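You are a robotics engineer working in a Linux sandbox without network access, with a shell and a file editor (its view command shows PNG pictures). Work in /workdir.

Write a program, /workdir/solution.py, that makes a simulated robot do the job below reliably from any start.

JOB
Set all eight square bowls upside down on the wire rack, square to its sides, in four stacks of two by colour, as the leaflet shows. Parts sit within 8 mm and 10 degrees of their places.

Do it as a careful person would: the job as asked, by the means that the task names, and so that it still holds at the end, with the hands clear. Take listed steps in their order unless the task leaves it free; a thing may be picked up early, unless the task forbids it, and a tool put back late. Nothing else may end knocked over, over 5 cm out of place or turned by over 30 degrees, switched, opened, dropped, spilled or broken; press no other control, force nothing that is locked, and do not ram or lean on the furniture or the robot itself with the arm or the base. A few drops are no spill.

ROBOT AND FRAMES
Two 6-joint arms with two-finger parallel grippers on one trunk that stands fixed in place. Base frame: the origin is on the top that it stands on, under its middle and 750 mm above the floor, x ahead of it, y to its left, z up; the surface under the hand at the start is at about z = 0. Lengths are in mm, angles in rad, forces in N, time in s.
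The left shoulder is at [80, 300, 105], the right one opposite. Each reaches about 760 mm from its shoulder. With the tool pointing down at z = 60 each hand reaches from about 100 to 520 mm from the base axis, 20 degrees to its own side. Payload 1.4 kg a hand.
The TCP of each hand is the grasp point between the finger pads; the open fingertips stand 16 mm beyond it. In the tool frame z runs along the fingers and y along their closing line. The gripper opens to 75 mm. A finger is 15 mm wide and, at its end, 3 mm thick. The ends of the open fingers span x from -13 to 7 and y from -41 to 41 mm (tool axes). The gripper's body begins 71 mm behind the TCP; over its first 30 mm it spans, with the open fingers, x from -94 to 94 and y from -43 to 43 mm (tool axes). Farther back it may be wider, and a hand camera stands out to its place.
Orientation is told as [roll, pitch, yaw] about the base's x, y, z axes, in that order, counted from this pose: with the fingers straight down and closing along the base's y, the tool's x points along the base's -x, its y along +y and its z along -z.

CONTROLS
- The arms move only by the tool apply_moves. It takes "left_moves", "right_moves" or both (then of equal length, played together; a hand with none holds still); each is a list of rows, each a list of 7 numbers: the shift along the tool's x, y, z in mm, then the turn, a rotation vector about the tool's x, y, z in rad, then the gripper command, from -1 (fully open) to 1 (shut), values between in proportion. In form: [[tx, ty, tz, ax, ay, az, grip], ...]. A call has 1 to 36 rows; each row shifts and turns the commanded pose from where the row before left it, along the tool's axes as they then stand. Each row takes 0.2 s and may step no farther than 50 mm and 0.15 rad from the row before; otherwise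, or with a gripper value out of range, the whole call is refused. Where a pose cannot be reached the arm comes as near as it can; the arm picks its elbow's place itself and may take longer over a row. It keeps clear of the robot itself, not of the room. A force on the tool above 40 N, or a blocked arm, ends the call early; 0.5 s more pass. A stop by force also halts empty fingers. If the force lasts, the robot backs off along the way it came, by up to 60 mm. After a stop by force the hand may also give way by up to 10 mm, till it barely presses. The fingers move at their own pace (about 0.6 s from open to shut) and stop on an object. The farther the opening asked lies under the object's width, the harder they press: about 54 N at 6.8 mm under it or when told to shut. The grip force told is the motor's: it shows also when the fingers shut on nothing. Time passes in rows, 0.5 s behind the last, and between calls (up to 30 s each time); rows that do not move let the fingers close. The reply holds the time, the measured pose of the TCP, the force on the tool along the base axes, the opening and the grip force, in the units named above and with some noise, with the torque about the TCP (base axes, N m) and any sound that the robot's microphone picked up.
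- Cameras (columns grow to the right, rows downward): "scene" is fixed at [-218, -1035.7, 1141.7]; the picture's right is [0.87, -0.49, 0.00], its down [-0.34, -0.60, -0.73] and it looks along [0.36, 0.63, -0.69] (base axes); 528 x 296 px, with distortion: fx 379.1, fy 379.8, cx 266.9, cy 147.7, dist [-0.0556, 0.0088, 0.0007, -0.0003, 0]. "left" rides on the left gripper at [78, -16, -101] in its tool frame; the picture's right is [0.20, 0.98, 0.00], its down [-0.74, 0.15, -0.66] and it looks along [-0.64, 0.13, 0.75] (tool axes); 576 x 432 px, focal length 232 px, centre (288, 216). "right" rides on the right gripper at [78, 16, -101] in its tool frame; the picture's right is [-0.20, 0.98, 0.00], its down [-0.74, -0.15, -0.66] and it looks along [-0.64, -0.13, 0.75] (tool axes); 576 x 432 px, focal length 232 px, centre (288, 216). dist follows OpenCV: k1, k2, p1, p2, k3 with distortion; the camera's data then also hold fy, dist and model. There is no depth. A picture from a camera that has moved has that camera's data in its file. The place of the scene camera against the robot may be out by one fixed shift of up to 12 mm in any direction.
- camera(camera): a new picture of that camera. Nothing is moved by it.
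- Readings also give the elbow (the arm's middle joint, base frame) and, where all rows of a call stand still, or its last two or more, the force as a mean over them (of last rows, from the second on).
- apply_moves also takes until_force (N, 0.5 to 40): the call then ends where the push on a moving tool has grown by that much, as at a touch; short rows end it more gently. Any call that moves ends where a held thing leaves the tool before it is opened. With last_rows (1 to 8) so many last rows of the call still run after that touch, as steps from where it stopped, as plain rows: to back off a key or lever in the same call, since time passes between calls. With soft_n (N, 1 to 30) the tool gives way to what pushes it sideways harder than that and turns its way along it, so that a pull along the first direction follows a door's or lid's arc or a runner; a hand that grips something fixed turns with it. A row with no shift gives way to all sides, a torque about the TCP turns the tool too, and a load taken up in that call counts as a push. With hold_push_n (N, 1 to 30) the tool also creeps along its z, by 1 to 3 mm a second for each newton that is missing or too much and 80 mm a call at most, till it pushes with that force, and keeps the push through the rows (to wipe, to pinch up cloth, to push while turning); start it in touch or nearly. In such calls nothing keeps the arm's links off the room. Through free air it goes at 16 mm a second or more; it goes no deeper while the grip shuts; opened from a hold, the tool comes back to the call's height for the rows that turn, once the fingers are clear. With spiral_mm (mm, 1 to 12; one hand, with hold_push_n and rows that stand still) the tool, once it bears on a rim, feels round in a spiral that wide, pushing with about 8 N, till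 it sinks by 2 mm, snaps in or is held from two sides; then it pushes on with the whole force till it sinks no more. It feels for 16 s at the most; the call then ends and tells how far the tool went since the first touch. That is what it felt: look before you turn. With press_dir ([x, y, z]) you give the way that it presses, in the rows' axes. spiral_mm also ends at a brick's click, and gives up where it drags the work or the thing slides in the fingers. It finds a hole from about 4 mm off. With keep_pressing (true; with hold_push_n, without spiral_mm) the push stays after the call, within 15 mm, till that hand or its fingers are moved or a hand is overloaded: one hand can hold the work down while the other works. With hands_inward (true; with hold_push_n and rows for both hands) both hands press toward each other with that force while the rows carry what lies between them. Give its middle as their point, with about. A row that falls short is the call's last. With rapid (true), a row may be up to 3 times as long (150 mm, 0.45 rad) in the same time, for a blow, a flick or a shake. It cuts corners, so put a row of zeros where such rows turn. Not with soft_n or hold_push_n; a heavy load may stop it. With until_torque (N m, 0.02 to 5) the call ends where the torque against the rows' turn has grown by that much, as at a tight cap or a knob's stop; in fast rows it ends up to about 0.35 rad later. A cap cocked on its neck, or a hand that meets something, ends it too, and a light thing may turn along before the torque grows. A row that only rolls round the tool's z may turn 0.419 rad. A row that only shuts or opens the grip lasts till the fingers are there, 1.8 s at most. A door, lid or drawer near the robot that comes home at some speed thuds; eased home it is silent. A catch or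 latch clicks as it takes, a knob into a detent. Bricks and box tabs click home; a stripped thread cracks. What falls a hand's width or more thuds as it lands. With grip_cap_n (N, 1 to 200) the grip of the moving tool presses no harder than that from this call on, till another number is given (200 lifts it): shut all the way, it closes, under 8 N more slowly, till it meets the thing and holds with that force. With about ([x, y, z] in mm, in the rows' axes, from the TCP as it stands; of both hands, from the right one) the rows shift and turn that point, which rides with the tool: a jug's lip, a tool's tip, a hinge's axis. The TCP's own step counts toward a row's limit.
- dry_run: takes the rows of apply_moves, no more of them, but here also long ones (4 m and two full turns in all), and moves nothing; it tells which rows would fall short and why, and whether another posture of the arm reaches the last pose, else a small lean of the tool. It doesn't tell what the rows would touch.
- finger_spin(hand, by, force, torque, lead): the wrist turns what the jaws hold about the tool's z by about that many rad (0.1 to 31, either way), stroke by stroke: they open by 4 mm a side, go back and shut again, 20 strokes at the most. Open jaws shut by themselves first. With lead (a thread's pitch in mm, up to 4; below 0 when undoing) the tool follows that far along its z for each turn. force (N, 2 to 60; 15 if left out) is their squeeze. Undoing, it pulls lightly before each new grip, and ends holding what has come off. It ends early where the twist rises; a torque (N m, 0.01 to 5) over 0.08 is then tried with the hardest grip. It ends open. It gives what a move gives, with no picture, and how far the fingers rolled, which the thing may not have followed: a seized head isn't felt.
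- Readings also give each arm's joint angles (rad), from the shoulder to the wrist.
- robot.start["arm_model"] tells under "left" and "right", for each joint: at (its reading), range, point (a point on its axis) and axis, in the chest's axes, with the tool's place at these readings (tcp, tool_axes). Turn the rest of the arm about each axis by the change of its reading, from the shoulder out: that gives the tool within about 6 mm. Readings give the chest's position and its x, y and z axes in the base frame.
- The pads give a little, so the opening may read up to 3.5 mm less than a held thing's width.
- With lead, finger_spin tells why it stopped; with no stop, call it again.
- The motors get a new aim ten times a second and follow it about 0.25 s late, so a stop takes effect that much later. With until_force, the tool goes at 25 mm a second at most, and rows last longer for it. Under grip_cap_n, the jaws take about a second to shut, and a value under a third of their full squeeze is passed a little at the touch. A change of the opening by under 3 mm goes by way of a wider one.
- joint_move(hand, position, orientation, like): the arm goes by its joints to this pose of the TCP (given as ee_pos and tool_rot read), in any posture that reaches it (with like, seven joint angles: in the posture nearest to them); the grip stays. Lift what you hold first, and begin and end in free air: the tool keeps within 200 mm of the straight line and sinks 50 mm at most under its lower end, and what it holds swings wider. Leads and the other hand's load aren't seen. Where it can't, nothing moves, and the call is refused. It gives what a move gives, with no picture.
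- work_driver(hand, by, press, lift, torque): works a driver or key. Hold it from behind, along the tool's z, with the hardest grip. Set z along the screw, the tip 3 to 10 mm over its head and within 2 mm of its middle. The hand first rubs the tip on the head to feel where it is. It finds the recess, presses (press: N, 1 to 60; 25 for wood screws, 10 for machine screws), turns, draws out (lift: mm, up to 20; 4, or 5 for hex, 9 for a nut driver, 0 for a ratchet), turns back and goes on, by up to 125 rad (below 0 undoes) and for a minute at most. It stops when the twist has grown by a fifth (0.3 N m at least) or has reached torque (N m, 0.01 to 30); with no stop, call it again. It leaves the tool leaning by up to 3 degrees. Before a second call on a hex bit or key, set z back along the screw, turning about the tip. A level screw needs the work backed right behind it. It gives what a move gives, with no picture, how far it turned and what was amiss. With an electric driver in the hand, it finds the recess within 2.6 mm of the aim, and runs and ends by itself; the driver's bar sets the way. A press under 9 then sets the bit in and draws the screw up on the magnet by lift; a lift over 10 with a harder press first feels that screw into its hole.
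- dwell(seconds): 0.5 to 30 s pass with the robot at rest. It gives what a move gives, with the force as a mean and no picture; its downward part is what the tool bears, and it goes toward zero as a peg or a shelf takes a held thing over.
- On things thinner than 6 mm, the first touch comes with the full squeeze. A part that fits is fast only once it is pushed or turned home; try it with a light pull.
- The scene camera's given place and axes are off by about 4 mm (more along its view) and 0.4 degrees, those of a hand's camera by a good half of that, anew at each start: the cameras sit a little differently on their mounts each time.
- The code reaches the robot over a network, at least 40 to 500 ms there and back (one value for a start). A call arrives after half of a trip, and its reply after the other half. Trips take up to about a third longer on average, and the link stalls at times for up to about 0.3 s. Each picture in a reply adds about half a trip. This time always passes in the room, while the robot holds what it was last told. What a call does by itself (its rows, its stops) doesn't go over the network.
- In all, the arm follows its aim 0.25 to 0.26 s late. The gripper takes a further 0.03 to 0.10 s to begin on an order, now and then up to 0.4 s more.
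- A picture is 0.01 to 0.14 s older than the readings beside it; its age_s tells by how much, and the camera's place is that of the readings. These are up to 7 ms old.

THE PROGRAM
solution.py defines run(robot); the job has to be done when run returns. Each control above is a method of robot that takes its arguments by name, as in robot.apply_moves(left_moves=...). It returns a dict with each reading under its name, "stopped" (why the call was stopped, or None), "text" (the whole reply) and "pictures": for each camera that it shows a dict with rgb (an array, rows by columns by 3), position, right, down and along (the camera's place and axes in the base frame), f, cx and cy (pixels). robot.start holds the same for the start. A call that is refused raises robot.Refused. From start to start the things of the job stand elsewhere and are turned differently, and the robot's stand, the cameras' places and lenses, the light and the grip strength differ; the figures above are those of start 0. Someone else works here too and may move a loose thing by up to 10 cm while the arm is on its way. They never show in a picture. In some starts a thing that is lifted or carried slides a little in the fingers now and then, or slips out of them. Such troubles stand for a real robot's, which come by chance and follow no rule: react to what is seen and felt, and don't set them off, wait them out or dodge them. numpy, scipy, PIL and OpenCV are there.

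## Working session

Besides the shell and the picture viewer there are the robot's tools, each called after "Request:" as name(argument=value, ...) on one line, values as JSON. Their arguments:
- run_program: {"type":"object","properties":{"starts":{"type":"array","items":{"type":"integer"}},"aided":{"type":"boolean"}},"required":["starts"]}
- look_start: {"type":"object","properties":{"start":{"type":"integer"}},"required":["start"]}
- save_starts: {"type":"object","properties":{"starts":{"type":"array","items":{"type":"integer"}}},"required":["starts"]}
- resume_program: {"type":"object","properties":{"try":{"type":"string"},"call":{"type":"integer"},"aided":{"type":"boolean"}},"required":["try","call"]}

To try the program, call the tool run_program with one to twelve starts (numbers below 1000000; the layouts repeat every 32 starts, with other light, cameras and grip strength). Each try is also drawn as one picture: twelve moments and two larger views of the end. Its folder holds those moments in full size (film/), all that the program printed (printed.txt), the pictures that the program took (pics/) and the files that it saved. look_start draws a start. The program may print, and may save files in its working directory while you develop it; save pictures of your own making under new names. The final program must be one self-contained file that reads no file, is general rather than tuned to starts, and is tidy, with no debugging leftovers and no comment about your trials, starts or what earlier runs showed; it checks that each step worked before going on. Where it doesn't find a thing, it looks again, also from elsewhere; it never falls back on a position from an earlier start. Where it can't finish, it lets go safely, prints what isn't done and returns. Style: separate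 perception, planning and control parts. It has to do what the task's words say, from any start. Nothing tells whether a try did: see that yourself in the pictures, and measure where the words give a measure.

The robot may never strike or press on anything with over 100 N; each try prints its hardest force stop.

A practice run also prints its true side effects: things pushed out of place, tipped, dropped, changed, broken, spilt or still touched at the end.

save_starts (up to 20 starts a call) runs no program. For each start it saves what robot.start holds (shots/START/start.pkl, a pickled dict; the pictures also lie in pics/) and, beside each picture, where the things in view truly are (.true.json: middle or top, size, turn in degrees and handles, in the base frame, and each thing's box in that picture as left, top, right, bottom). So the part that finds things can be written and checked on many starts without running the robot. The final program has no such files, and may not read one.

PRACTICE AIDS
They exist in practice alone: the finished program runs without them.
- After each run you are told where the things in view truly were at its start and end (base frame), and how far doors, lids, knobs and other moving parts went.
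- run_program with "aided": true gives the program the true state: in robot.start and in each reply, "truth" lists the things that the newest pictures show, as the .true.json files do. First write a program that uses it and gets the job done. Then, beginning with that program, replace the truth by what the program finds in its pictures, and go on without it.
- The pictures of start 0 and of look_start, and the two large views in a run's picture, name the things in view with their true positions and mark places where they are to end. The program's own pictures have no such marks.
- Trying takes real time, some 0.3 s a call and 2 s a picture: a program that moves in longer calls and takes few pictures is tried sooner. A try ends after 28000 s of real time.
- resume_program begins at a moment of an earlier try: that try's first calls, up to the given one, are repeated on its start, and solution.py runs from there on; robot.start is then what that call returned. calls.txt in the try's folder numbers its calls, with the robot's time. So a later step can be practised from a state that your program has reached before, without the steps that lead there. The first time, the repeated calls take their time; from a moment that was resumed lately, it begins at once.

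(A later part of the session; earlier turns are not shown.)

```bash
cd /workdir; cat src/c1_view.py src/c2_fingers.py src/c3_bowls.py src/c4_rack.py
```

```text
# ----------------------------------------------------------------------------
# Perception
# ----------------------------------------------------------------------------

def chroma(rgb):
    """Colour as a point of the plane, grey at the origin, apart from brightness."""
    red, green, blue = rgb[..., 0], rgb[..., 1], rgb[..., 2]
    top = np.maximum(np.maximum(red, green), blue) + 8
    return np.stack([(red - 0.5 * (green + blue)) / top, 0.866 * (green - blue) / top], -1)


def sample(image, pixels):
    """Bilinear samples of an image at pixels of any shape."""
    flat = np.asarray(pixels, np.float32).reshape(-1, 2)
    grid = np.resize(flat, (len(flat) // 512 + 1, 512, 2))
    values = cv2.remap(image, grid, None, cv2.INTER_LINEAR, borderMode=cv2.BORDER_REPLICATE)
    return values.reshape((-1,) + image.shape[2:])[:len(flat)].reshape(np.shape(pixels)[:-1] + image.shape[2:])


class View:
    """A picture, freed of distortion, with the pose that was told for its camera."""

    def __init__(self, picture, white=None):
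        self.focal = np.array([picture["f"], picture.get("fy", picture["f"])])
        self.middle = np.array([picture["cx"], picture["cy"]]) - 0.5
        self.rgb = np.asarray(picture["rgb"], np.float32)
        if np.any(picture.get("dist", 0)):
            lens = np.array([[self.focal[0], 0, self.middle[0]], [0, self.focal[1], self.middle[1]], [0, 0, 1]])
            self.rgb = cv2.undistort(self.rgb, lens, np.array(picture["dist"], float))
        axes = np.array([picture["right"], picture["down"], picture["along"]]).T
        self.pose = frame(Rotation.from_matrix(axes).as_matrix(), picture["position"])
        self.size = np.array(self.rgb.shape[1::-1])
        self.hidden = np.zeros(self.rgb.shape[:2], np.uint8)
        self.white = self.find_white() if white is None else white
        self.soft = cv2.GaussianBlur(self.rgb, (0, 0), 0.7)
        self.shades = np.log(self.soft + 25)
        self.chroma = chroma(self.soft * (self.white.mean() / self.white).astype(np.float32))
        self._likeness = {}

    def find_white(self):
        """The colour of the bright, nearly grey things, chiefly the table."""
        pixels = self.rgb[::4, ::4].reshape(-1, 3)
        pixels = pixels[np.linalg.norm(chroma(pixels), axis=1) < 0.3]
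        level = pixels.mean(axis=1)
        bright = pixels[(level >= np.percentile(level, 45)) & (level <= np.percentile(level, 92))]
        return np.maximum(np.median(bright, axis=0), 1.0)

    def likeness(self, colour):
        """About 1 where the picture has that bowl colour and 0 where it is grey."""
        if colour not in self._likeness:
            aim = np.array(COLOURS[colour], np.float32)
            aim /= aim @ aim
            along, across = self.chroma @ aim, np.abs(self.chroma @ np.array([-aim[1], aim[0]]))
            self._likeness[colour] = np.clip(along - 2.0 * np.maximum(across - 0.15, 0), -0.2, 0.9).astype(np.float32)
        return self._likeness[colour]

    def project(self, points):
        """Pixels of points that are given in the camera's frame."""
        return points[..., :2] / np.maximum(points[..., 2:], 1.0) * self.focal + self.middle

    def rays(self, pixels):
        flat = (np.asarray(pixels, float) - self.middle) / self.focal
        return np.concatenate([flat, np.ones_like(flat[..., :1])], -1)

    def shows(self, pixels, border=3):
        """Which pixels lie in the picture and behind no known thing."""
        inside = ((pixels >= border) & (pixels <= self.size - 1 - border)).all(axis=-1)
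        cells = np.clip(np.round(pixels), 0, self.size - 1).astype(int)
        return inside & (self.hidden[cells[..., 1], cells[..., 0]] == 0)

    def covered(self, bodies, grow=0):
        """Mask of convex bodies, each a set of points in the camera's frame."""
        mask = np.zeros_like(self.hidden)
        for points in bodies:
            points = points[points[:, 2] > 8]
            if len(points) >= 3:
                pixels = np.clip(self.project(points), -4000, 4000)
                cv2.fillConvexPoly(mask, cv2.convexHull(np.round(pixels * 8).astype(np.int32)), 1, shift=3)
        if grow:
            mask = cv2.dilate(mask, cv2.getStructuringElement(cv2.MORPH_ELLIPSE, (2 * grow + 1, 2 * grow + 1)))
        return mask

    def normal_slopes(self, pose, points, normals):
        """How many pixels points move along their normals for a step of the body's pose."""
        seen = carry(pose, points)
        scaled = normals * self.focal / seen[:, 2:]
        pull = np.c_[scaled, -(scaled * seen[:, :2]).sum(axis=1) / seen[:, 2]] @ pose[:3, :3]
        return np.c_[pull, np.cross(points, pull)]


class Fit:
    """A body's pose in a camera's frame, its doubt, how much of the body was seen and how well it matched."""

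    def __init__(self, pose, pose_doubt, seen, matched):
        self.pose, self.doubt, self.seen, self.matched = pose, pose_doubt, seen, matched

    def surprises(self, expected, expected_doubt):
        step = step_between(expected, self.pose)
        return step @ np.linalg.solve(expected_doubt + self.doubt, step) > 20


def robust_step(slopes, gaps, weights, scale, pull, information):
    """Gauss-Newton step that closes the gaps, ignores stray ones and heeds a prior."""
    step = np.zeros(len(pull))
    for _ in range(4):
        trust = weights / (1 + ((gaps - slopes @ step) / scale) ** 2) ** 2
        normal = slopes.T @ (slopes * trust[:, None]) + information
        step = np.linalg.solve(normal, slopes.T @ (trust * gaps) + information @ pull)
    return step, normal


def refine_edges(view, pixels, normals):
    """Offsets along the normals to where the colour is halfway between its two sides."""
    offsets = np.arange(-3, 3.01, 0.5)
    colours = sample(view.rgb, pixels[:, None] + offsets[:, None] * normals[:, None])
    inner, outer = colours[:, :2].mean(axis=1), colours[:, -2:].mean(axis=1)
    change = inner - outer
    share = ((colours - outer[:, None]) * change[:, None]).sum(-1) / ((change ** 2).sum(-1)[:, None] + 1)
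    return 0.5 * (np.clip(share, 0, 1).sum(axis=1) - len(offsets) / 2)
def finger_outline(view, tool, opening):
    """Points on the edges of both fingers that the hand's camera sees, with pixels and normals."""
    points, ahead = [], []
    for side in (1, -1):
        tip = finger_corners(opening, side, FINGER[:1, 0])[0]
        lines = [finger_corners(opening, side, np.linspace(13.5, -26, 25))[:, 0],
                 finger_corners(opening, side, np.linspace(13.5, -42, 31))[:, 2],
                 np.linspace(tip[0], tip[1], 7)[1:]]
        points += [line[:-1] for line in lines]
        ahead += [line[1:] for line in lines]
    points = np.vstack(points)
    pixels = view.project(carry(tool, points))
    along = unit(view.project(carry(tool, np.vstack(ahead))) - pixels)
    return points, pixels, np.c_[along[:, 1], -along[:, 0]]


def find_camera_mount(view, told_tool, opening):
    """The camera's true pose in the tool frame, from where its picture shows the open fingers."""
    told = inverse(view.pose) @ told_tool

    def contrast(spots, normals):
        return np.linalg.norm(sample(view.shades, spots + normals) - sample(view.shades, spots - normals), axis=-1)

    _, pixels, normals = finger_outline(view, told, opening)
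    shifts = lattice(range(-16, 17, 2), range(-16, 17, 2))
    best = shifts[np.minimum(contrast(pixels + shifts[:, None], 2 * normals), 1.5).mean(axis=1).argmax()]
    error = np.r_[told[:3, :3].T @ np.r_[0.55 * best, 0], 0, 0, 0]
    for reach in (7, 6, 5, 4, 3, 3, 3, 2, 2, 2):
        tool = stepped(told, error)
        points, pixels, normals = finger_outline(view, tool, opening)
        offsets = np.arange(-reach, reach + 0.1, 0.5)
        strength = contrast(pixels[:, None] + offsets[:, None] * normals[:, None], normals[:, None])
        gaps = offsets[strength.argmax(axis=1)]
        gaps += np.clip(refine_edges(view, pixels + gaps[:, None] * normals, normals), -1, 1)
        found = strength.max(axis=1) > 0.25
        error += robust_step(view.normal_slopes(tool, points, normals), gaps, 4.0 * found, max(0.6, reach / 2.5),
                             -error, np.linalg.inv(doubt(2.5, 0.3)))[0]
    return inverse(stepped(told, error * (np.mean(found & (np.abs(gaps) < 1)) > 0.5)))
EDGE_LOSS = 0.45


def bowl_outline(view, pose, count=120, shape=BOWL_SHAPE):
    """Evenly spaced points of a bowl's outline: on the bowl, as pixels, and their outward normals."""
    pixels = view.project(carry(pose, shape))
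    hull = cv2.convexHull(pixels.astype(np.float32), returnPoints=False)[:, 0]
    after = np.roll(hull, -1)
    sides = pixels[after] - pixels[hull]
    lengths = np.maximum(np.linalg.norm(sides, axis=1), 1e-6)
    ends = np.cumsum(lengths)
    marks = (np.arange(count) + 0.5) * ends[-1] / count
    k = np.searchsorted(ends, marks)
    share = (1 - (ends[k] - marks) / lengths[k])[:, None]
    points = shape[hull[k]] * (1 - share) + shape[after[k]] * share
    return points, view.project(carry(pose, points)), unit(np.c_[sides[k, 1], -sides[k, 0]])


def bowl_share(view, pose, colour=None):
    """How much of a bowl at that pose would be seen; with a colour, how much of what is seen has it."""
    if pose[2, 3] < 55:
        return 0.0
    _, pixels, _ = bowl_outline(view, pose, 40)
    middle = pixels.mean(axis=0)
    pixels = middle + np.array([0.4, 0.7, 0.9])[:, None, None] * (pixels - middle)
    seen = view.shows(pixels)
    if colour is None:
        return seen.mean()
    return (seen & (sample(view.likeness(colour), pixels) > 0.3)).sum() / max(seen.sum(), 1)


def find_bowl_edges(view, colour, pixels, normals, reach):
    """Along each normal, the offset at which a colour ends for good, and how far that can be trusted.

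    Glare whitens parts of a bowl, so close by it is the sharp edge at or beyond the colour's end that counts.
    """
    offsets = np.arange(-reach - 3, reach + 3.01)
    spots = pixels[:, None] + offsets[:, None] * normals[:, None]
    clear = view.shows(spots)
    ahead = np.maximum.accumulate((sample(view.likeness(colour), spots) * clear)[:, ::-1], axis=1)[:, ::-1]
    falls = ahead[:, 1:-5] - ahead[:, 5:-1]
    strength = np.minimum(falls / 0.4, 1.5) * (falls > 0.16) * (ahead[:, 1:-5] > 0.35)
    if reach <= 4:
        shades = sample(view.shades, spots)
        edges = np.linalg.norm(shades[:, 2:-4] - shades[:, 4:-2], axis=-1)
        glare = (shades[:, 1:-5].mean(axis=-1) > np.log(view.white.mean())) & (ahead[:, 5:-1] < 0.35) & (edges > 0.3)
        strength = np.maximum(strength, 0.8 * glare) * edges / (edges + 0.15)
    strength *= clear[:, :-6] & clear[:, 3:-3] & clear[:, 6:]
    offsets = offsets[3:-3]
    best = np.argmax(strength * (1 - 0.4 * (offsets / reach) ** 2), axis=1)
    gaps = offsets[best]
    if reach <= 4:
        gaps = gaps + np.clip(refine_edges(view, pixels + gaps[:, None] * normals, normals), -1, 1) + EDGE_LOSS
    return gaps, np.minimum(2 * strength[np.arange(len(best)), best], 1)


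def fit_bowl(view, colour, guess, guess_doubt, shape=BOWL_SHAPE):
    """Moves a guessed bowl, or a nested pair, until its outline lies on the edge of its colour."""
    information = np.linalg.inv(guess_doubt)
    pose, widest = guess, np.clip(24 * view.focal[0] / np.linalg.norm(guess[:3, 3]), 6, 24)
    for reach in np.r_[np.geomspace(widest, 3, 6).round(), 3, 2, 2]:
        points, pixels, normals = bowl_outline(view, pose, shape=shape)
        gaps, trust = find_bowl_edges(view, colour, pixels, normals, reach)
        noise = max(0.7, reach / 3.0)
        step, normal = robust_step(view.normal_slopes(pose, points, normals), gaps, trust * 0.5 / noise ** 2,
                                   1.5 * noise, step_between(pose, guess), information)
        pose = stepped(pose, step)
    seen = view.shows(pixels + 4 * normals) & view.shows(pixels - 4 * normals)
    matched = (seen & (trust > 0.4) & (np.abs(gaps) < 1.5)).sum() / max(seen.sum(), 1)
    return Fit(pose, np.linalg.inv(normal), seen.mean(), matched)


def find_patches(view, colour, taken):
    """Middles of the patches of a colour that lie outside a mask, the largest first."""
    patches = cv2.morphologyEx((view.likeness(colour) > 0.4).astype(np.uint8), cv2.MORPH_CLOSE, np.ones((5, 5)))
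    depth = cv2.distanceTransform(np.pad(patches & (taken == 0), 1), cv2.DIST_L2, 5)[1:-1, 1:-1]
    found = []
    while depth.max() > 5 and len(found) < 6:
        radius, pixel = depth.max(), np.unravel_index(depth.argmax(), depth.shape)[::-1]
        found.append(np.array(pixel, float))
        cv2.circle(depth, tuple(map(int, pixel)), int(2 * radius), 0, -1)
    return found
RACK_MATCH = 0.07


def rack_lines(eye):
    """The rack's wires and those edges of its bars that face an eye, as ends and radii."""
    lines = [(*ends, WIRE_RADIUS) for ends in RACK_WIRES]
    for bar in RACK_BARS:
        along = np.argmax(bar[1] - bar[0])
        first, second = (along + 1) % 3, (along + 2) % 3
        for i, j in itertools.product((0, 1), repeat=2):
            if (eye[first] > bar[i, first]) == i or (eye[second] > bar[j, second]) == j:
                ends = bar.copy()
                ends[:, first], ends[:, second] = bar[i, first], bar[j, second]
                lines.append((*ends, 0.0))
    return lines


def rack_profiles(view, pose, reach):
    """For short pieces of the rack's lines: their middles, normals, and how well each pixel offset suits them."""
    pieces = []
    for start, end, radius in rack_lines(inverse(pose)[:3, 3]):
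        marks = np.linspace(start, end, int(np.linalg.norm(end - start) / 24) + 1)
        pieces += [np.r_[a, b, radius] for a, b in zip(marks, marks[1:])]
    pieces = np.array(pieces)
    first, last = carry(pose, pieces[:, :3]), carry(pose, pieces[:, 3:6])
    a, b = view.project(first), view.project(last)
    lengths = np.linalg.norm(b - a, axis=1)
    use = (np.minimum(first[:, 2], last[:, 2]) > 30) & (lengths > 4) & view.shows((a + b) / 2, 6)
    pieces, a, b, lengths = pieces[use], a[use], b[use], lengths[use]
    along = unit(b - a)
    normals = np.c_[along[:, 1], -along[:, 0]]
    offsets = np.arange(-reach - 10, reach + 10.1, 0.5)
    spots = (a + b)[:, None] / 2 + (np.minimum(lengths, 30)[:, None] * np.linspace(-0.45, 0.45, 6))[..., None] \
        * along[:, None]
    spots = spots[:, None] + offsets[:, None, None] * normals[:, None, None]
    shades = sample(view.shades, spots).mean(axis=2)
    edges = np.linalg.norm(np.roll(shades, 1, axis=1) - np.roll(shades, -1, axis=1), axis=-1)
    edges = edges / (edges + 0.06)
    half = np.round(2 * pieces[:, 6] * view.focal[0] / first[use, 2]).astype(int).clip(2, 16) * (pieces[:, 6] > 0)
    rows, columns = np.arange(len(pieces))[:, None], np.arange(len(offsets))
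    suits = np.sqrt(edges[rows, (columns - half[:, None]) % len(offsets)]
                    * edges[rows, (columns + half[:, None]) % len(offsets)])
    suits -= ndimage.uniform_filter1d(suits, 25, axis=1)
    suits *= ndimage.minimum_filter1d(view.shows(spots).all(axis=2).astype(np.float32), 9, axis=1)
    weights = np.sqrt(np.minimum(lengths, 30) / 30)[:, None]
    return (pieces[:, :3] + pieces[:, 3:6]) / 2, normals, (weights * suits[:, 20:-20]).astype(np.float32)


def anneal(slopes, profiles, pull, information, blurs, count):
    """The step of a pose that lays most pieces on their peaks, by a search from coarse to fine."""
    random = np.random.default_rng(0)
    middle, rows = profiles.shape[1] // 2, np.arange(len(profiles)) * profiles.shape[1]
    stiffness = slopes.T @ slopes / len(slopes)

    def jitter(normal):
        return random.standard_normal((count, 6)) @ np.linalg.cholesky(np.linalg.inv(normal)).T

    steps = jitter(information + stiffness / (middle / 3) ** 2)
    for blur in blurs:
        table = ndimage.gaussian_filter1d(ndimage.maximum_filter1d(profiles, 2 * int(blur) + 1, axis=1), blur, axis=1)
        table[:, [0, -1]] = 0
        cells = np.clip((2 * steps @ slopes.T + middle + 0.5).astype(np.int32), 0, 2 * middle)
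        scores = table.ravel()[cells + rows].sum(axis=1) - 0.3 * (((steps - pull) @ information) * (steps - pull)).sum(1)
        elite = steps[np.argsort(-scores)[:count // 12]]
        steps = np.resize(elite, (count, 6)) + jitter(4 * information + stiffness / (0.35 * blur) ** 2)
        steps[:len(elite)] = elite
    return elite[0]


def fit_rack(view, guess, guess_doubt, reaches):
    """Moves a guessed rack until its wires and bars lie on lines of the picture."""
    pose, information = guess, np.linalg.inv(guess_doubt)
    for reach in reaches:
        points, normals, profiles = rack_profiles(view, pose, reach)
        if len(points) < 12:
            return Fit(guess, guess_doubt, 0.0, 0.0)
        blurs = np.geomspace(min(reach / 4, 5), 1, 6 + reach // 3)
        profiles[np.abs(points[:, 2] - WIRE_HEIGHT) < 0.01] *= 0.5
        pose = stepped(pose, anneal(view.normal_slopes(pose, points, normals), profiles,
                                    step_between(pose, guess), information, blurs, 150 * reach))
    for reach in (3, 2, 2):
        points, normals, profiles = rack_profiles(view, pose, reach)
        if len(points) < 12:
            return Fit(guess, guess_doubt, 0.0, 0.0)
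        peaks = np.maximum(profiles - 0.6 * profiles.max(axis=1, keepdims=True), 1e-6)
        gaps = peaks @ np.arange(-reach, reach + 0.1, 0.5) / peaks.sum(axis=1)
        weights = np.clip(profiles.max(axis=1) / 0.2, 0, 1) ** 2
        step, normal = robust_step(view.normal_slopes(pose, points, normals), gaps, weights, 1.2,
                                   step_between(pose, guess), information)
        pose = stepped(pose, step)
    wires = np.abs(points[:, 2] - WIRE_HEIGHT) < 0.01
    peaks = profiles[:, 2 * reach - 1:2 * reach + 2].mean(axis=1)
    scores = [peaks[group].sum() / (group.sum() + 15) for group in (wires, ~wires)]
    return Fit(pose, np.linalg.inv(normal), len(points) / 300, 0.25 * scores[0] + 0.75 * scores[1])


def find_rack(view, guesses, guess_doubt, reaches):
    """The best fit from several guesses. The wires look alike, so it is tried some wires farther on, too."""
    best = max((fit_rack(view, guess, guess_doubt, reaches) for guess in guesses), key=lambda fit: fit.matched)
    loose = guess_doubt + doubt((20, 5, 0), 0)
    for _ in range(3):
        rivals = [fit_rack(view, best.pose @ shift(x=k * WIRE_PITCH), loose, (10,)) for k in (-3, -2, -1, 1, 2, 3)]
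        rivals = [fit for fit in rivals if fit.matched > best.matched and apart(fit.pose, best.pose)[0] > 8]
        if not rivals:
            break
        best = max(rivals, key=lambda fit: fit.matched)
    return best
```

```bash
cd /workdir; cat src/c5_world.py src/c6_world.py
```

```text
SIGHT = 580.0


class Limb:
    """What is known of one arm: its kinematics as told and as calibrated, its posture and its camera."""

    def __init__(self, start, name):
        self.name = name
        self.told = self.model = Kinematics(start, name)
        self.note(start)
        view = View(start["pictures"][name])
        self.white = view.white
        self.told_mount = inverse(self.tool) @ view.pose
        self.mount = find_camera_mount(view, self.tool, self.width)

    def note(self, reading):
        rot = Rotation.from_euler("xyz", reading[self.name + "_tool_rot"]).as_matrix() @ TOOL_DOWN
        self.joints = self.told.joints(frame(rot, reading[self.name + "_ee_pos"]))
        self.width = reading[self.name + "_grip_width"]
        self.angles = reading[self.name + "_joint angles"]

    @property
    def tool(self):
        return self.model.pose(self.joints)

    def bodies(self):
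        """The arm and its hand as convex bodies in the base frame; the hand's come first."""
        spokes = unit(lattice((-1, 0, 1), (-1, 0, 1), (-1, 0, 1)))
        balls = zip(*self.model.balls(self.joints, wrist_balls(self.name)))
        tool = self.tool
        return [carry(tool, body) for body in hand_bodies(self.width)] + [m + r * spokes for m, r in balls]


class Calibration:
    """The errors of both arms and the rack's place, estimated together from sightings of the rack."""

    ARM = np.r_[np.radians([2.0] * 6), [6.0] * 3, np.radians([0.5] * 3), [1.0] * 3, np.radians([0.3] * 3)]
    RACK = np.array([25.0, 25.0, 0.1])
    CREEP = np.r_[0.02 * ARM, 0.02 * ARM, 0.3, 0.3, 0.001]

    def __init__(self):
        self.state = np.zeros(39)
        self.doubt = np.diag(np.r_[self.ARM, self.ARM, self.RACK] ** 2)

    @staticmethod
    def arm(limb, state):
        return limb.told.corrected(state[18 * HANDS.index(limb.name):][:18])

    @staticmethod
    def rack(state):
        return shift(*state[36:38]) @ turn(z=state[38])

    def move_rack(self, pose):
        """Forgets where the rack was, and takes it to be near that pose."""
        self.state[36:] = *pose[:2, 3], np.arctan2(pose[1, 0], pose[0, 0])
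        self.doubt[36:], self.doubt[:, 36:] = 0, 0
        self.doubt[36:, 36:] = np.diag(self.RACK ** 2)

    def expect(self, limb, state):
        """The rack's pose in a hand's camera, and its slopes by the state."""
        poses = np.array([inverse(self.arm(limb, s).pose(limb.joints) @ limb.mount) @ self.rack(s)
                          for s in np.vstack([state, state + 1e-4 * np.eye(len(state))])])
        return poses[0], step_between(poses[0], poses[1:]).T / 1e-4

    def update(self, limb, seen, noise):
        """An iterated Kalman step for one sighting."""
        state, before = self.state, self.doubt + np.diag(self.CREEP ** 2)
        for _ in range(3):
            expected, slopes = self.expect(limb, state)
            gain = before @ slopes.T @ np.linalg.inv(slopes @ before @ slopes.T + noise)
            state = self.state + gain @ (step_between(expected, seen) + slopes @ (state - self.state))
        after = before - gain @ slopes @ before
        self.state, self.doubt = state, (after + after.T) / 2


class HandView(View):
    """A hand's picture, with its camera's pose as calibrated and the arms as they stood before it."""

    def __init__(self, picture, limb, other):
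        super().__init__(picture, limb.white)
        limb.joints = limb.told.joints(self.pose @ inverse(limb.told_mount))
        self.limb, self.pose = limb, limb.tool @ limb.mount
        self.doubt, self.on_rack = doubt(2.0, 0.6), False
        self.own_hand = self.covered([self.own(body) for body in limb.bodies()[:10]], 2)
        self.other_arm = [self.own(body) for body in other.bodies()]

    def own(self, points):
        """Points of the base frame in the camera's frame."""
        return carry(inverse(self.pose), points)

    def arms(self, within=np.inf):
        """Mask of the own hand, and of what is nearer than so far of the other arm."""
        near = [body for body in self.other_arm if np.linalg.norm(body.mean(axis=0)) < within]
        return self.own_hand | self.covered(near, 2)

    def ray(self, pixel):
        return self.pose[:3, :3] @ unit(self.rays(pixel))

    def in_plain_sight(self, points):
        """At which points a bowl would have been found in this picture."""
        self.hidden = cv2.dilate(self.arms(), np.ones((31, 31)))
        points = self.own(points)
        near = (points[:, 2] > 80) & (np.linalg.norm(points, axis=1) < SIGHT - 60)
        return near & self.shows(self.project(points), 45)


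class Bowl:
    """A bowl. While a limb holds it, local is its pose in that tool's frame; else in the base frame."""

    def __init__(self, colour, pose, pose_doubt=None, support=None):
        self.colour, self.local, self.doubt, self.support = colour, pose, pose_doubt, support
        self.holder = self.grasp = None
        self.sightings, self.misses, self.placed, self.tried = 0, 0, False, []

    @property
    def pose(self):
        return self.local if self.holder is None else self.holder.tool @ self.local

    @property
    def middle(self):
        return self.pose[:3, 3]

    @property
    def mouth_up(self):
        return self.pose[2, 2] > 0

    @property
    def body(self):
        return carry(self.pose, BOWL_SHAPE[::4])

    def move_to(self, pose):
        self.local = pose if self.holder is None else inverse(self.holder.tool) @ pose

    def levelled(self, support):
        """Its pose if it lay flat at that height."""
        pose = self.pose
        edge = pose[:2, np.argmin(np.abs(pose[2, :2]))]
        return alike(resting(*pose[:2, 3], support, np.arctan2(edge[1], edge[0]), self.mouth_up), pose)
class World:
    """Where the arms, the rack and the bowls are, as the hands' cameras tell."""

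    CAMERA = doubt(1.0, 0.25)
    SLIDE = doubt((5, 1.5, 5), (3, 9, 3))
    LYING = doubt((0, 0, 0.7), (0.7, 0.7, 0))
    NUDGED, SHIFTED, TUMBLED = doubt((2, 2, 0), (0, 0, 3)), doubt((15, 15, 0), (0, 0, 15)), doubt(15, 25)
    TUMBLES = np.array([turn(z=heading) @ turn(y=tilt) @ turn(z=twist) for twist in (0, np.pi / 4)
                        for tilt, count in ((0, 1), (0.7, 5), (1.6, 6), (2.5, 6), (np.pi, 1))
                        for heading in np.arange(count) * 2 * np.pi / count])

    def __init__(self, start):
        self.limbs = {name: Limb(start, name) for name in HANDS}
        self.calibration = Calibration()
        self.rack = None
        self.bowls, self.lost = [], []
        self.glimpses = collections.deque(maxlen=5)
        self.between_hands = shift(*np.mean([limb.tool[:2, 3] for limb in self.limbs.values()], axis=0))

    @property
    def rack_guess(self):
        """Where to look for the rack."""
        return self.between_hands if self.rack is None else self.rack

    def forget(self, bowl):
        self.bowls.remove(bowl)
        self.lost.append(bowl.middle)

    def other(self, limb):
        return self.limbs[OTHER[limb.name]]

    def held_by(self, limb):
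        return next((bowl for bowl in self.bowls if bowl.holder is limb), None)

    def missing(self):
        return [colour for colour in STACKS for _ in range(2 - sum(b.colour == colour for b in self.bowls))]

    def twin(self, bowl):
        return next((other for other in self.bowls if other.colour == bowl.colour and other is not bowl), None)

    def over_deck(self, point, beyond=0.0):
        return self.rack is not None and (np.abs(carry(inverse(self.rack), point)[:2]) < RACK_HALF + beyond).all()

    def on_rack(self, bowl):
        return bowl.holder is None and bowl.middle[2] > DECK and self.over_deck(bowl.middle, 30)

    def covers(self, upper, lower):
        """Whether one bowl lies in or on another."""
        offset = upper.middle - lower.middle
        return upper.holder is None and offset[2] > NESTING / 2 and np.hypot(*offset[:2]) < 30 + 2 * offset[2] < 140

    def nested_under(self, bowl):
        """The bowl's twin, if the two make a stack upside down."""
        twin = self.twin(bowl)
        if twin is None or bowl.holder or twin.holder or bowl.mouth_up:
            return None
        return twin if np.linalg.norm(carry(bowl.pose, (0, 0, NESTING)) - twin.middle) < 0.7 * NESTING else None

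    def expect_rack(self, view):
        """Masks what hides the rack, and gives its expected pose in the camera's frame and the doubt of that."""
        coloured = np.max([view.likeness(colour) for colour in COLOURS], axis=0) > 0.6
        view.hidden = view.arms() | cv2.dilate(coloured.astype(np.uint8), np.ones((5, 5)))
        expected, slopes = self.calibration.expect(view.limb, self.calibration.state)
        return expected, slopes @ self.calibration.doubt @ slopes.T + handed_on(view.doubt, expected)

    def note_rack(self, view, fit):
        """Calibrates on a sighting of the rack; the bowls on it go along with it."""
        calibration = self.calibration
        calibration.update(view.limb, fit.pose, fit.doubt + handed_on(self.CAMERA, fit.pose))
        rack = calibration.rack(calibration.state)
        for bowl in filter(self.on_rack, self.bowls):
            bowl.local = rack @ inverse(self.rack) @ bowl.local
        self.rack = rack
        for limb in self.limbs.values():
            limb.model = calibration.arm(limb, calibration.state)
        view.pose, view.doubt, view.on_rack = rack @ inverse(fit.pose), self.CAMERA, True

    def sight_rack(self, view, widely=False):
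        """Finds the rack where it is expected, or widely round there."""
        if self.rack is None:
            if not widely:
                return False
            self.calibration.move_rack(self.rack_guess)
        expected, known = self.expect_rack(view)
        loose = known + handed_on(doubt(3, 1), expected)
        if widely:
            x, y = lattice(range(-135, 136, 45), range(-135, 136, 45)).T
            yaw = 0.15 * np.resize([-1, 1], len(x)) * (self.rack is not None)
            guesses = inverse(view.pose) @ self.rack_guess @ shift(x, y) @ turn(z=yaw)
            fit = find_rack(view, guesses, loose + doubt((20, 20, 0), (0, 0, 6)), (36, 8))
        else:
            fit = find_rack(view, [expected], loose, (36, 8) if np.trace(known[:3, :3]) > 150 else (14, 6))
        if not fit.matched > RACK_MATCH:
            return False
        if self.rack is None or fit.surprises(expected, known):
            self.calibration.move_rack(view.pose @ fit.pose)
        self.note_rack(view, fit)
        return True

    def rack_unchanged(self, view):
        """A quick check from close by: whether the rack and the bowls on it show where they are expected."""
        expected, known = self.expect_rack(view)
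        fit = fit_rack(view, expected, known, (8,))
        if not fit.matched > RACK_MATCH or fit.surprises(expected, known):
            return False
        for bowl in filter(self.on_rack, self.bowls):
            self.hide_before(view, bowl, [self.nested_under(bowl)])
            pose = inverse(view.pose) @ bowl.pose
            if bowl_share(view, pose) > 0.3 and bowl_share(view, pose, bowl.colour) < 0.65:
                return False
        self.note_rack(view, fit)
        return True

    def hide_before(self, view, bowl, ignoring=()):
        """Masks what stands before a bowl, and bowls of its colour that would blur its outline."""
        distance = np.linalg.norm(view.own(bowl.middle))
        view.hidden = view.arms(distance + 15)
        if bowl.middle[2] < DECK and bowl.holder is None:
            view.hidden |= view.covered([view.own(carry(self.rack, lattice(*bar.T))) for bar in RACK_BARS], 1)
        own = view.covered([view.own(bowl.body)])
        for other in self.bowls:
            if other is not bowl and other not in ignoring:
                if other.colour == bowl.colour:
                    view.hidden |= cv2.dilate(view.covered([view.own(other.body)]) & ~own, np.ones((3, 3)))
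                elif np.linalg.norm(view.own(other.middle)) < distance:
                    view.hidden |= view.covered([view.own(other.body)], 2)

    def fit(self, view, bowl, pose_doubt, ignoring=(), shape=BOWL_SHAPE):
        """Fits a bowl to a picture, starting from where it is taken to be."""
        self.hide_before(view, bowl, ignoring)
        guess = inverse(view.pose) @ (bowl.pose if bowl.support is None else bowl.levelled(bowl.support))
        if bowl.holder is not view.limb:
            pose_doubt = pose_doubt + handed_on(view.doubt, guess)
        return fit_bowl(view, bowl.colour, guess, pose_doubt, shape)

    def note_bowl(self, view, bowl, fit):
        bowl.move_to(view.pose @ fit.pose)
        bowl.doubt, bowl.sightings = fit.doubt + handed_on(self.CAMERA, fit.pose), bowl.sightings + 1

    def lying_at(self, view, colour, pixel, ignoring, or_pair):
        """What best explains a patch of a colour: a bowl flat on the table or the rack, or a stack of two there."""
        ray, best = view.ray(pixel), (Fit(None, None, 0.0, 0.0), None)
        for support in (0.0, DECK, DECK + NESTING)[:2 + or_pair]:
            distance = (support + BOWL_HEIGHT / 2 - view.pose[2, 3]) / ray[2]
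            point = view.pose[:3, 3] + distance * ray
            if not 80 < distance < SIGHT or support and not self.over_deck(point):
                continue
            shape, ways_up = (PAIR_SHAPE, [False]) if support > DECK else (BOWL_SHAPE, [True, False])
            for mouth_up, yaw in itertools.product(ways_up, (0, np.pi / 6, np.pi / 3)):
                bowl = Bowl(colour, resting(*point[:2], support, yaw, mouth_up), support=support)
                fit = self.fit(view, bowl, self.LYING + self.SHIFTED, ignoring, shape)
                if fit.seen > 0.5 and fit.matched > best[0].matched and bowl_share(view, fit.pose, colour) > 0.75:
                    best = fit, support
        return best

    def pair_up(self, bowl, paired):
        """Notes that a bowl's twin lies nested under it, or that it does not."""
        twin = self.twin(bowl)
        if paired:
            if twin is None:
                twin = Bowl(bowl.colour, None)
                self.bowls.append(twin)
            twin.local, twin.doubt, twin.support = bowl.pose @ shift(z=NESTING), bowl.doubt, None
        elif twin is not None and np.linalg.norm(twin.middle - bowl.middle) < 2 * NESTING:
            self.forget(twin)

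    def track(self, view, bowl):
        """Fits a known bowl anew. Tells whether that worked, or None if the picture does not tell."""
        inner = self.nested_under(bowl)
        self.hide_before(view, bowl, [inner])
        guess = inverse(view.pose) @ bowl.pose
        if bowl_share(view, guess) < 0.5:
            return None
        still_there = bowl_share(view, guess, bowl.colour) > 0.8
        known = bowl.doubt if bowl.support is None else self.LYING
        if bowl.holder is not None:
            known = handed_on(self.SLIDE, bowl.local)
        shape, paired = (BOWL_SHAPE, None) if inner is None else (PAIR_SHAPE, True)
        fit = self.fit(view, bowl, known + self.NUDGED, [inner], shape)
        if fit.matched < 0.85:
            fit = max(fit, self.fit(view, bowl, known + self.SHIFTED, [inner], shape), key=lambda f: f.matched)
        if fit.matched < 0.85 and bowl.holder is None:
            rival, support = self.lying_at(view, bowl.colour, view.project(fit.pose[:3, 3]), [bowl, inner],
                                           inner is not None or self.twin(bowl) is None)
            if rival.matched > max(fit.matched + 0.1, 0.8):
                fit, bowl.support, paired = rival, support, support > DECK
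        if fit.seen < 0.3 or fit.matched < 0.7:
            bowl.misses += fit.seen > 0.6 and fit.matched < 0.6
            return None if still_there and bowl.misses < 3 else False
        self.note_bowl(view, bowl, fit)
        bowl.misses = 0
        if paired is not None:
            self.pair_up(bowl, paired)
        return True

    def tumbled_at(self, colour, *glimpses):
        """A bowl in any pose that explains patches in two pictures, if their rays cross."""
        (first, ray), (second, other_ray) = glimpses
        eyes, rays = np.array([first.pose[:3, 3], second.pose[:3, 3]]), np.array([ray, other_ray])
        distances = np.linalg.lstsq(np.c_[ray, -other_ray], eyes[1] - eyes[0], rcond=None)[0]
        points = eyes + distances[:, None] * rays
        if ray @ other_ray > 0.97 or np.linalg.norm(points[0] - points[1]) > 35 \
                or not 80 < distances.min() <= distances.max() < SIGHT or not 0 < points[0, 2] < DECK + 130:
            return None
        best = 0.75, None
        for tumble in self.TUMBLES:
            bowl, matches = Bowl(colour, shift(*points.mean(axis=0)) @ tumble, self.TUMBLED), []
            for view, slack in ((first, 0), (second, 0.1), (first, 0), (second, 0)):
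                fit = self.fit(view, bowl, bowl.doubt + slack * self.TUMBLED)
                if fit.seen < 0.35 or fit.matched < 0.5 or bowl_share(view, fit.pose, colour) < 0.75:
                    break
                self.note_bowl(view, bowl, fit)
                matches.append(fit.matched)
            else:
                best = max(best, (min(matches[2:]), bowl), key=lambda option: option[0])
        return best[1]

    def candidates(self, view, colour):
        """Bowls that would explain the patches of a colour which no known bowl explains."""
        known = view.covered([view.own(bowl.body) for bowl in self.bowls if bowl.colour == colour], 2)
        pixels = find_patches(view, colour, known)
        for pixel in pixels:
            fit, support = self.lying_at(view, colour, pixel, [], self.missing().count(colour) == 2)
            if fit.seen > 0.55 and fit.matched > 0.8:
                bowl = Bowl(colour, None, support=support)
                self.note_bowl(view, bowl, fit)
                yield bowl
        rays = [ray for ray in map(view.ray, pixels) if ray[2] < -0.25][:2]
        earlier = [(old, ray) for its_colour, old, ray in self.glimpses if its_colour == colour]
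        if not any(old is view for old, _ in earlier):
            self.glimpses.extend((colour, view, ray) for ray in rays)
            for ray, glimpse in itertools.product(rays, reversed(earlier)):
                yield self.tumbled_at(colour, glimpse, (view, ray))

    def discover(self, view, colour):
        """Looks for a bowl of that colour that is not yet known, and gives it."""
        for bowl in filter(None, self.candidates(view, colour)):
            if all(np.linalg.norm(bowl.middle - other.middle) > 0.7 * NESTING for other in self.bowls):
                self.bowls.append(bowl)
                if bowl.support == DECK + NESTING:
                    self.pair_up(bowl, True)
                return bowl
        return None

    def come_to_rest(self, bowl):
        """Notes that a bowl lies flat once it was seen so twice."""
        if bowl.holder is None and bowl.support is None and bowl.sightings >= 2:
            for support in (0.0, DECK, DECK + NESTING):
                distance, angle = apart(bowl.pose, bowl.levelled(support))
                if distance < 4 and angle < 6:
                    bowl.support = support

    def sight_bowls(self, view, target=None):
        """Follows the known bowls, forgets those that are gone and looks for the missing. Gives those it saw."""
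        seen = []
        for bowl in sorted(self.bowls, key=lambda b: apart(b.pose, view.pose)[0]):
            out_of_sight = self.on_rack(bowl) and not view.on_rack or apart(bowl.pose, view.pose)[0] > SIGHT
            if bowl is not target and (bowl.holder or out_of_sight) or bowl not in self.bowls \
                    or any(self.covers(upper, bowl) for upper in self.bowls):
                continue
            verdict = self.track(view, bowl)
            if verdict:
                seen.append(bowl)
                self.come_to_rest(bowl)
            elif verdict is not None and bowl.holder is None:
                self.forget(bowl)
        for colour in self.missing():
            if colour in self.missing() and (bowl := self.discover(view, colour)):
                seen.append(bowl)
        return seen
```

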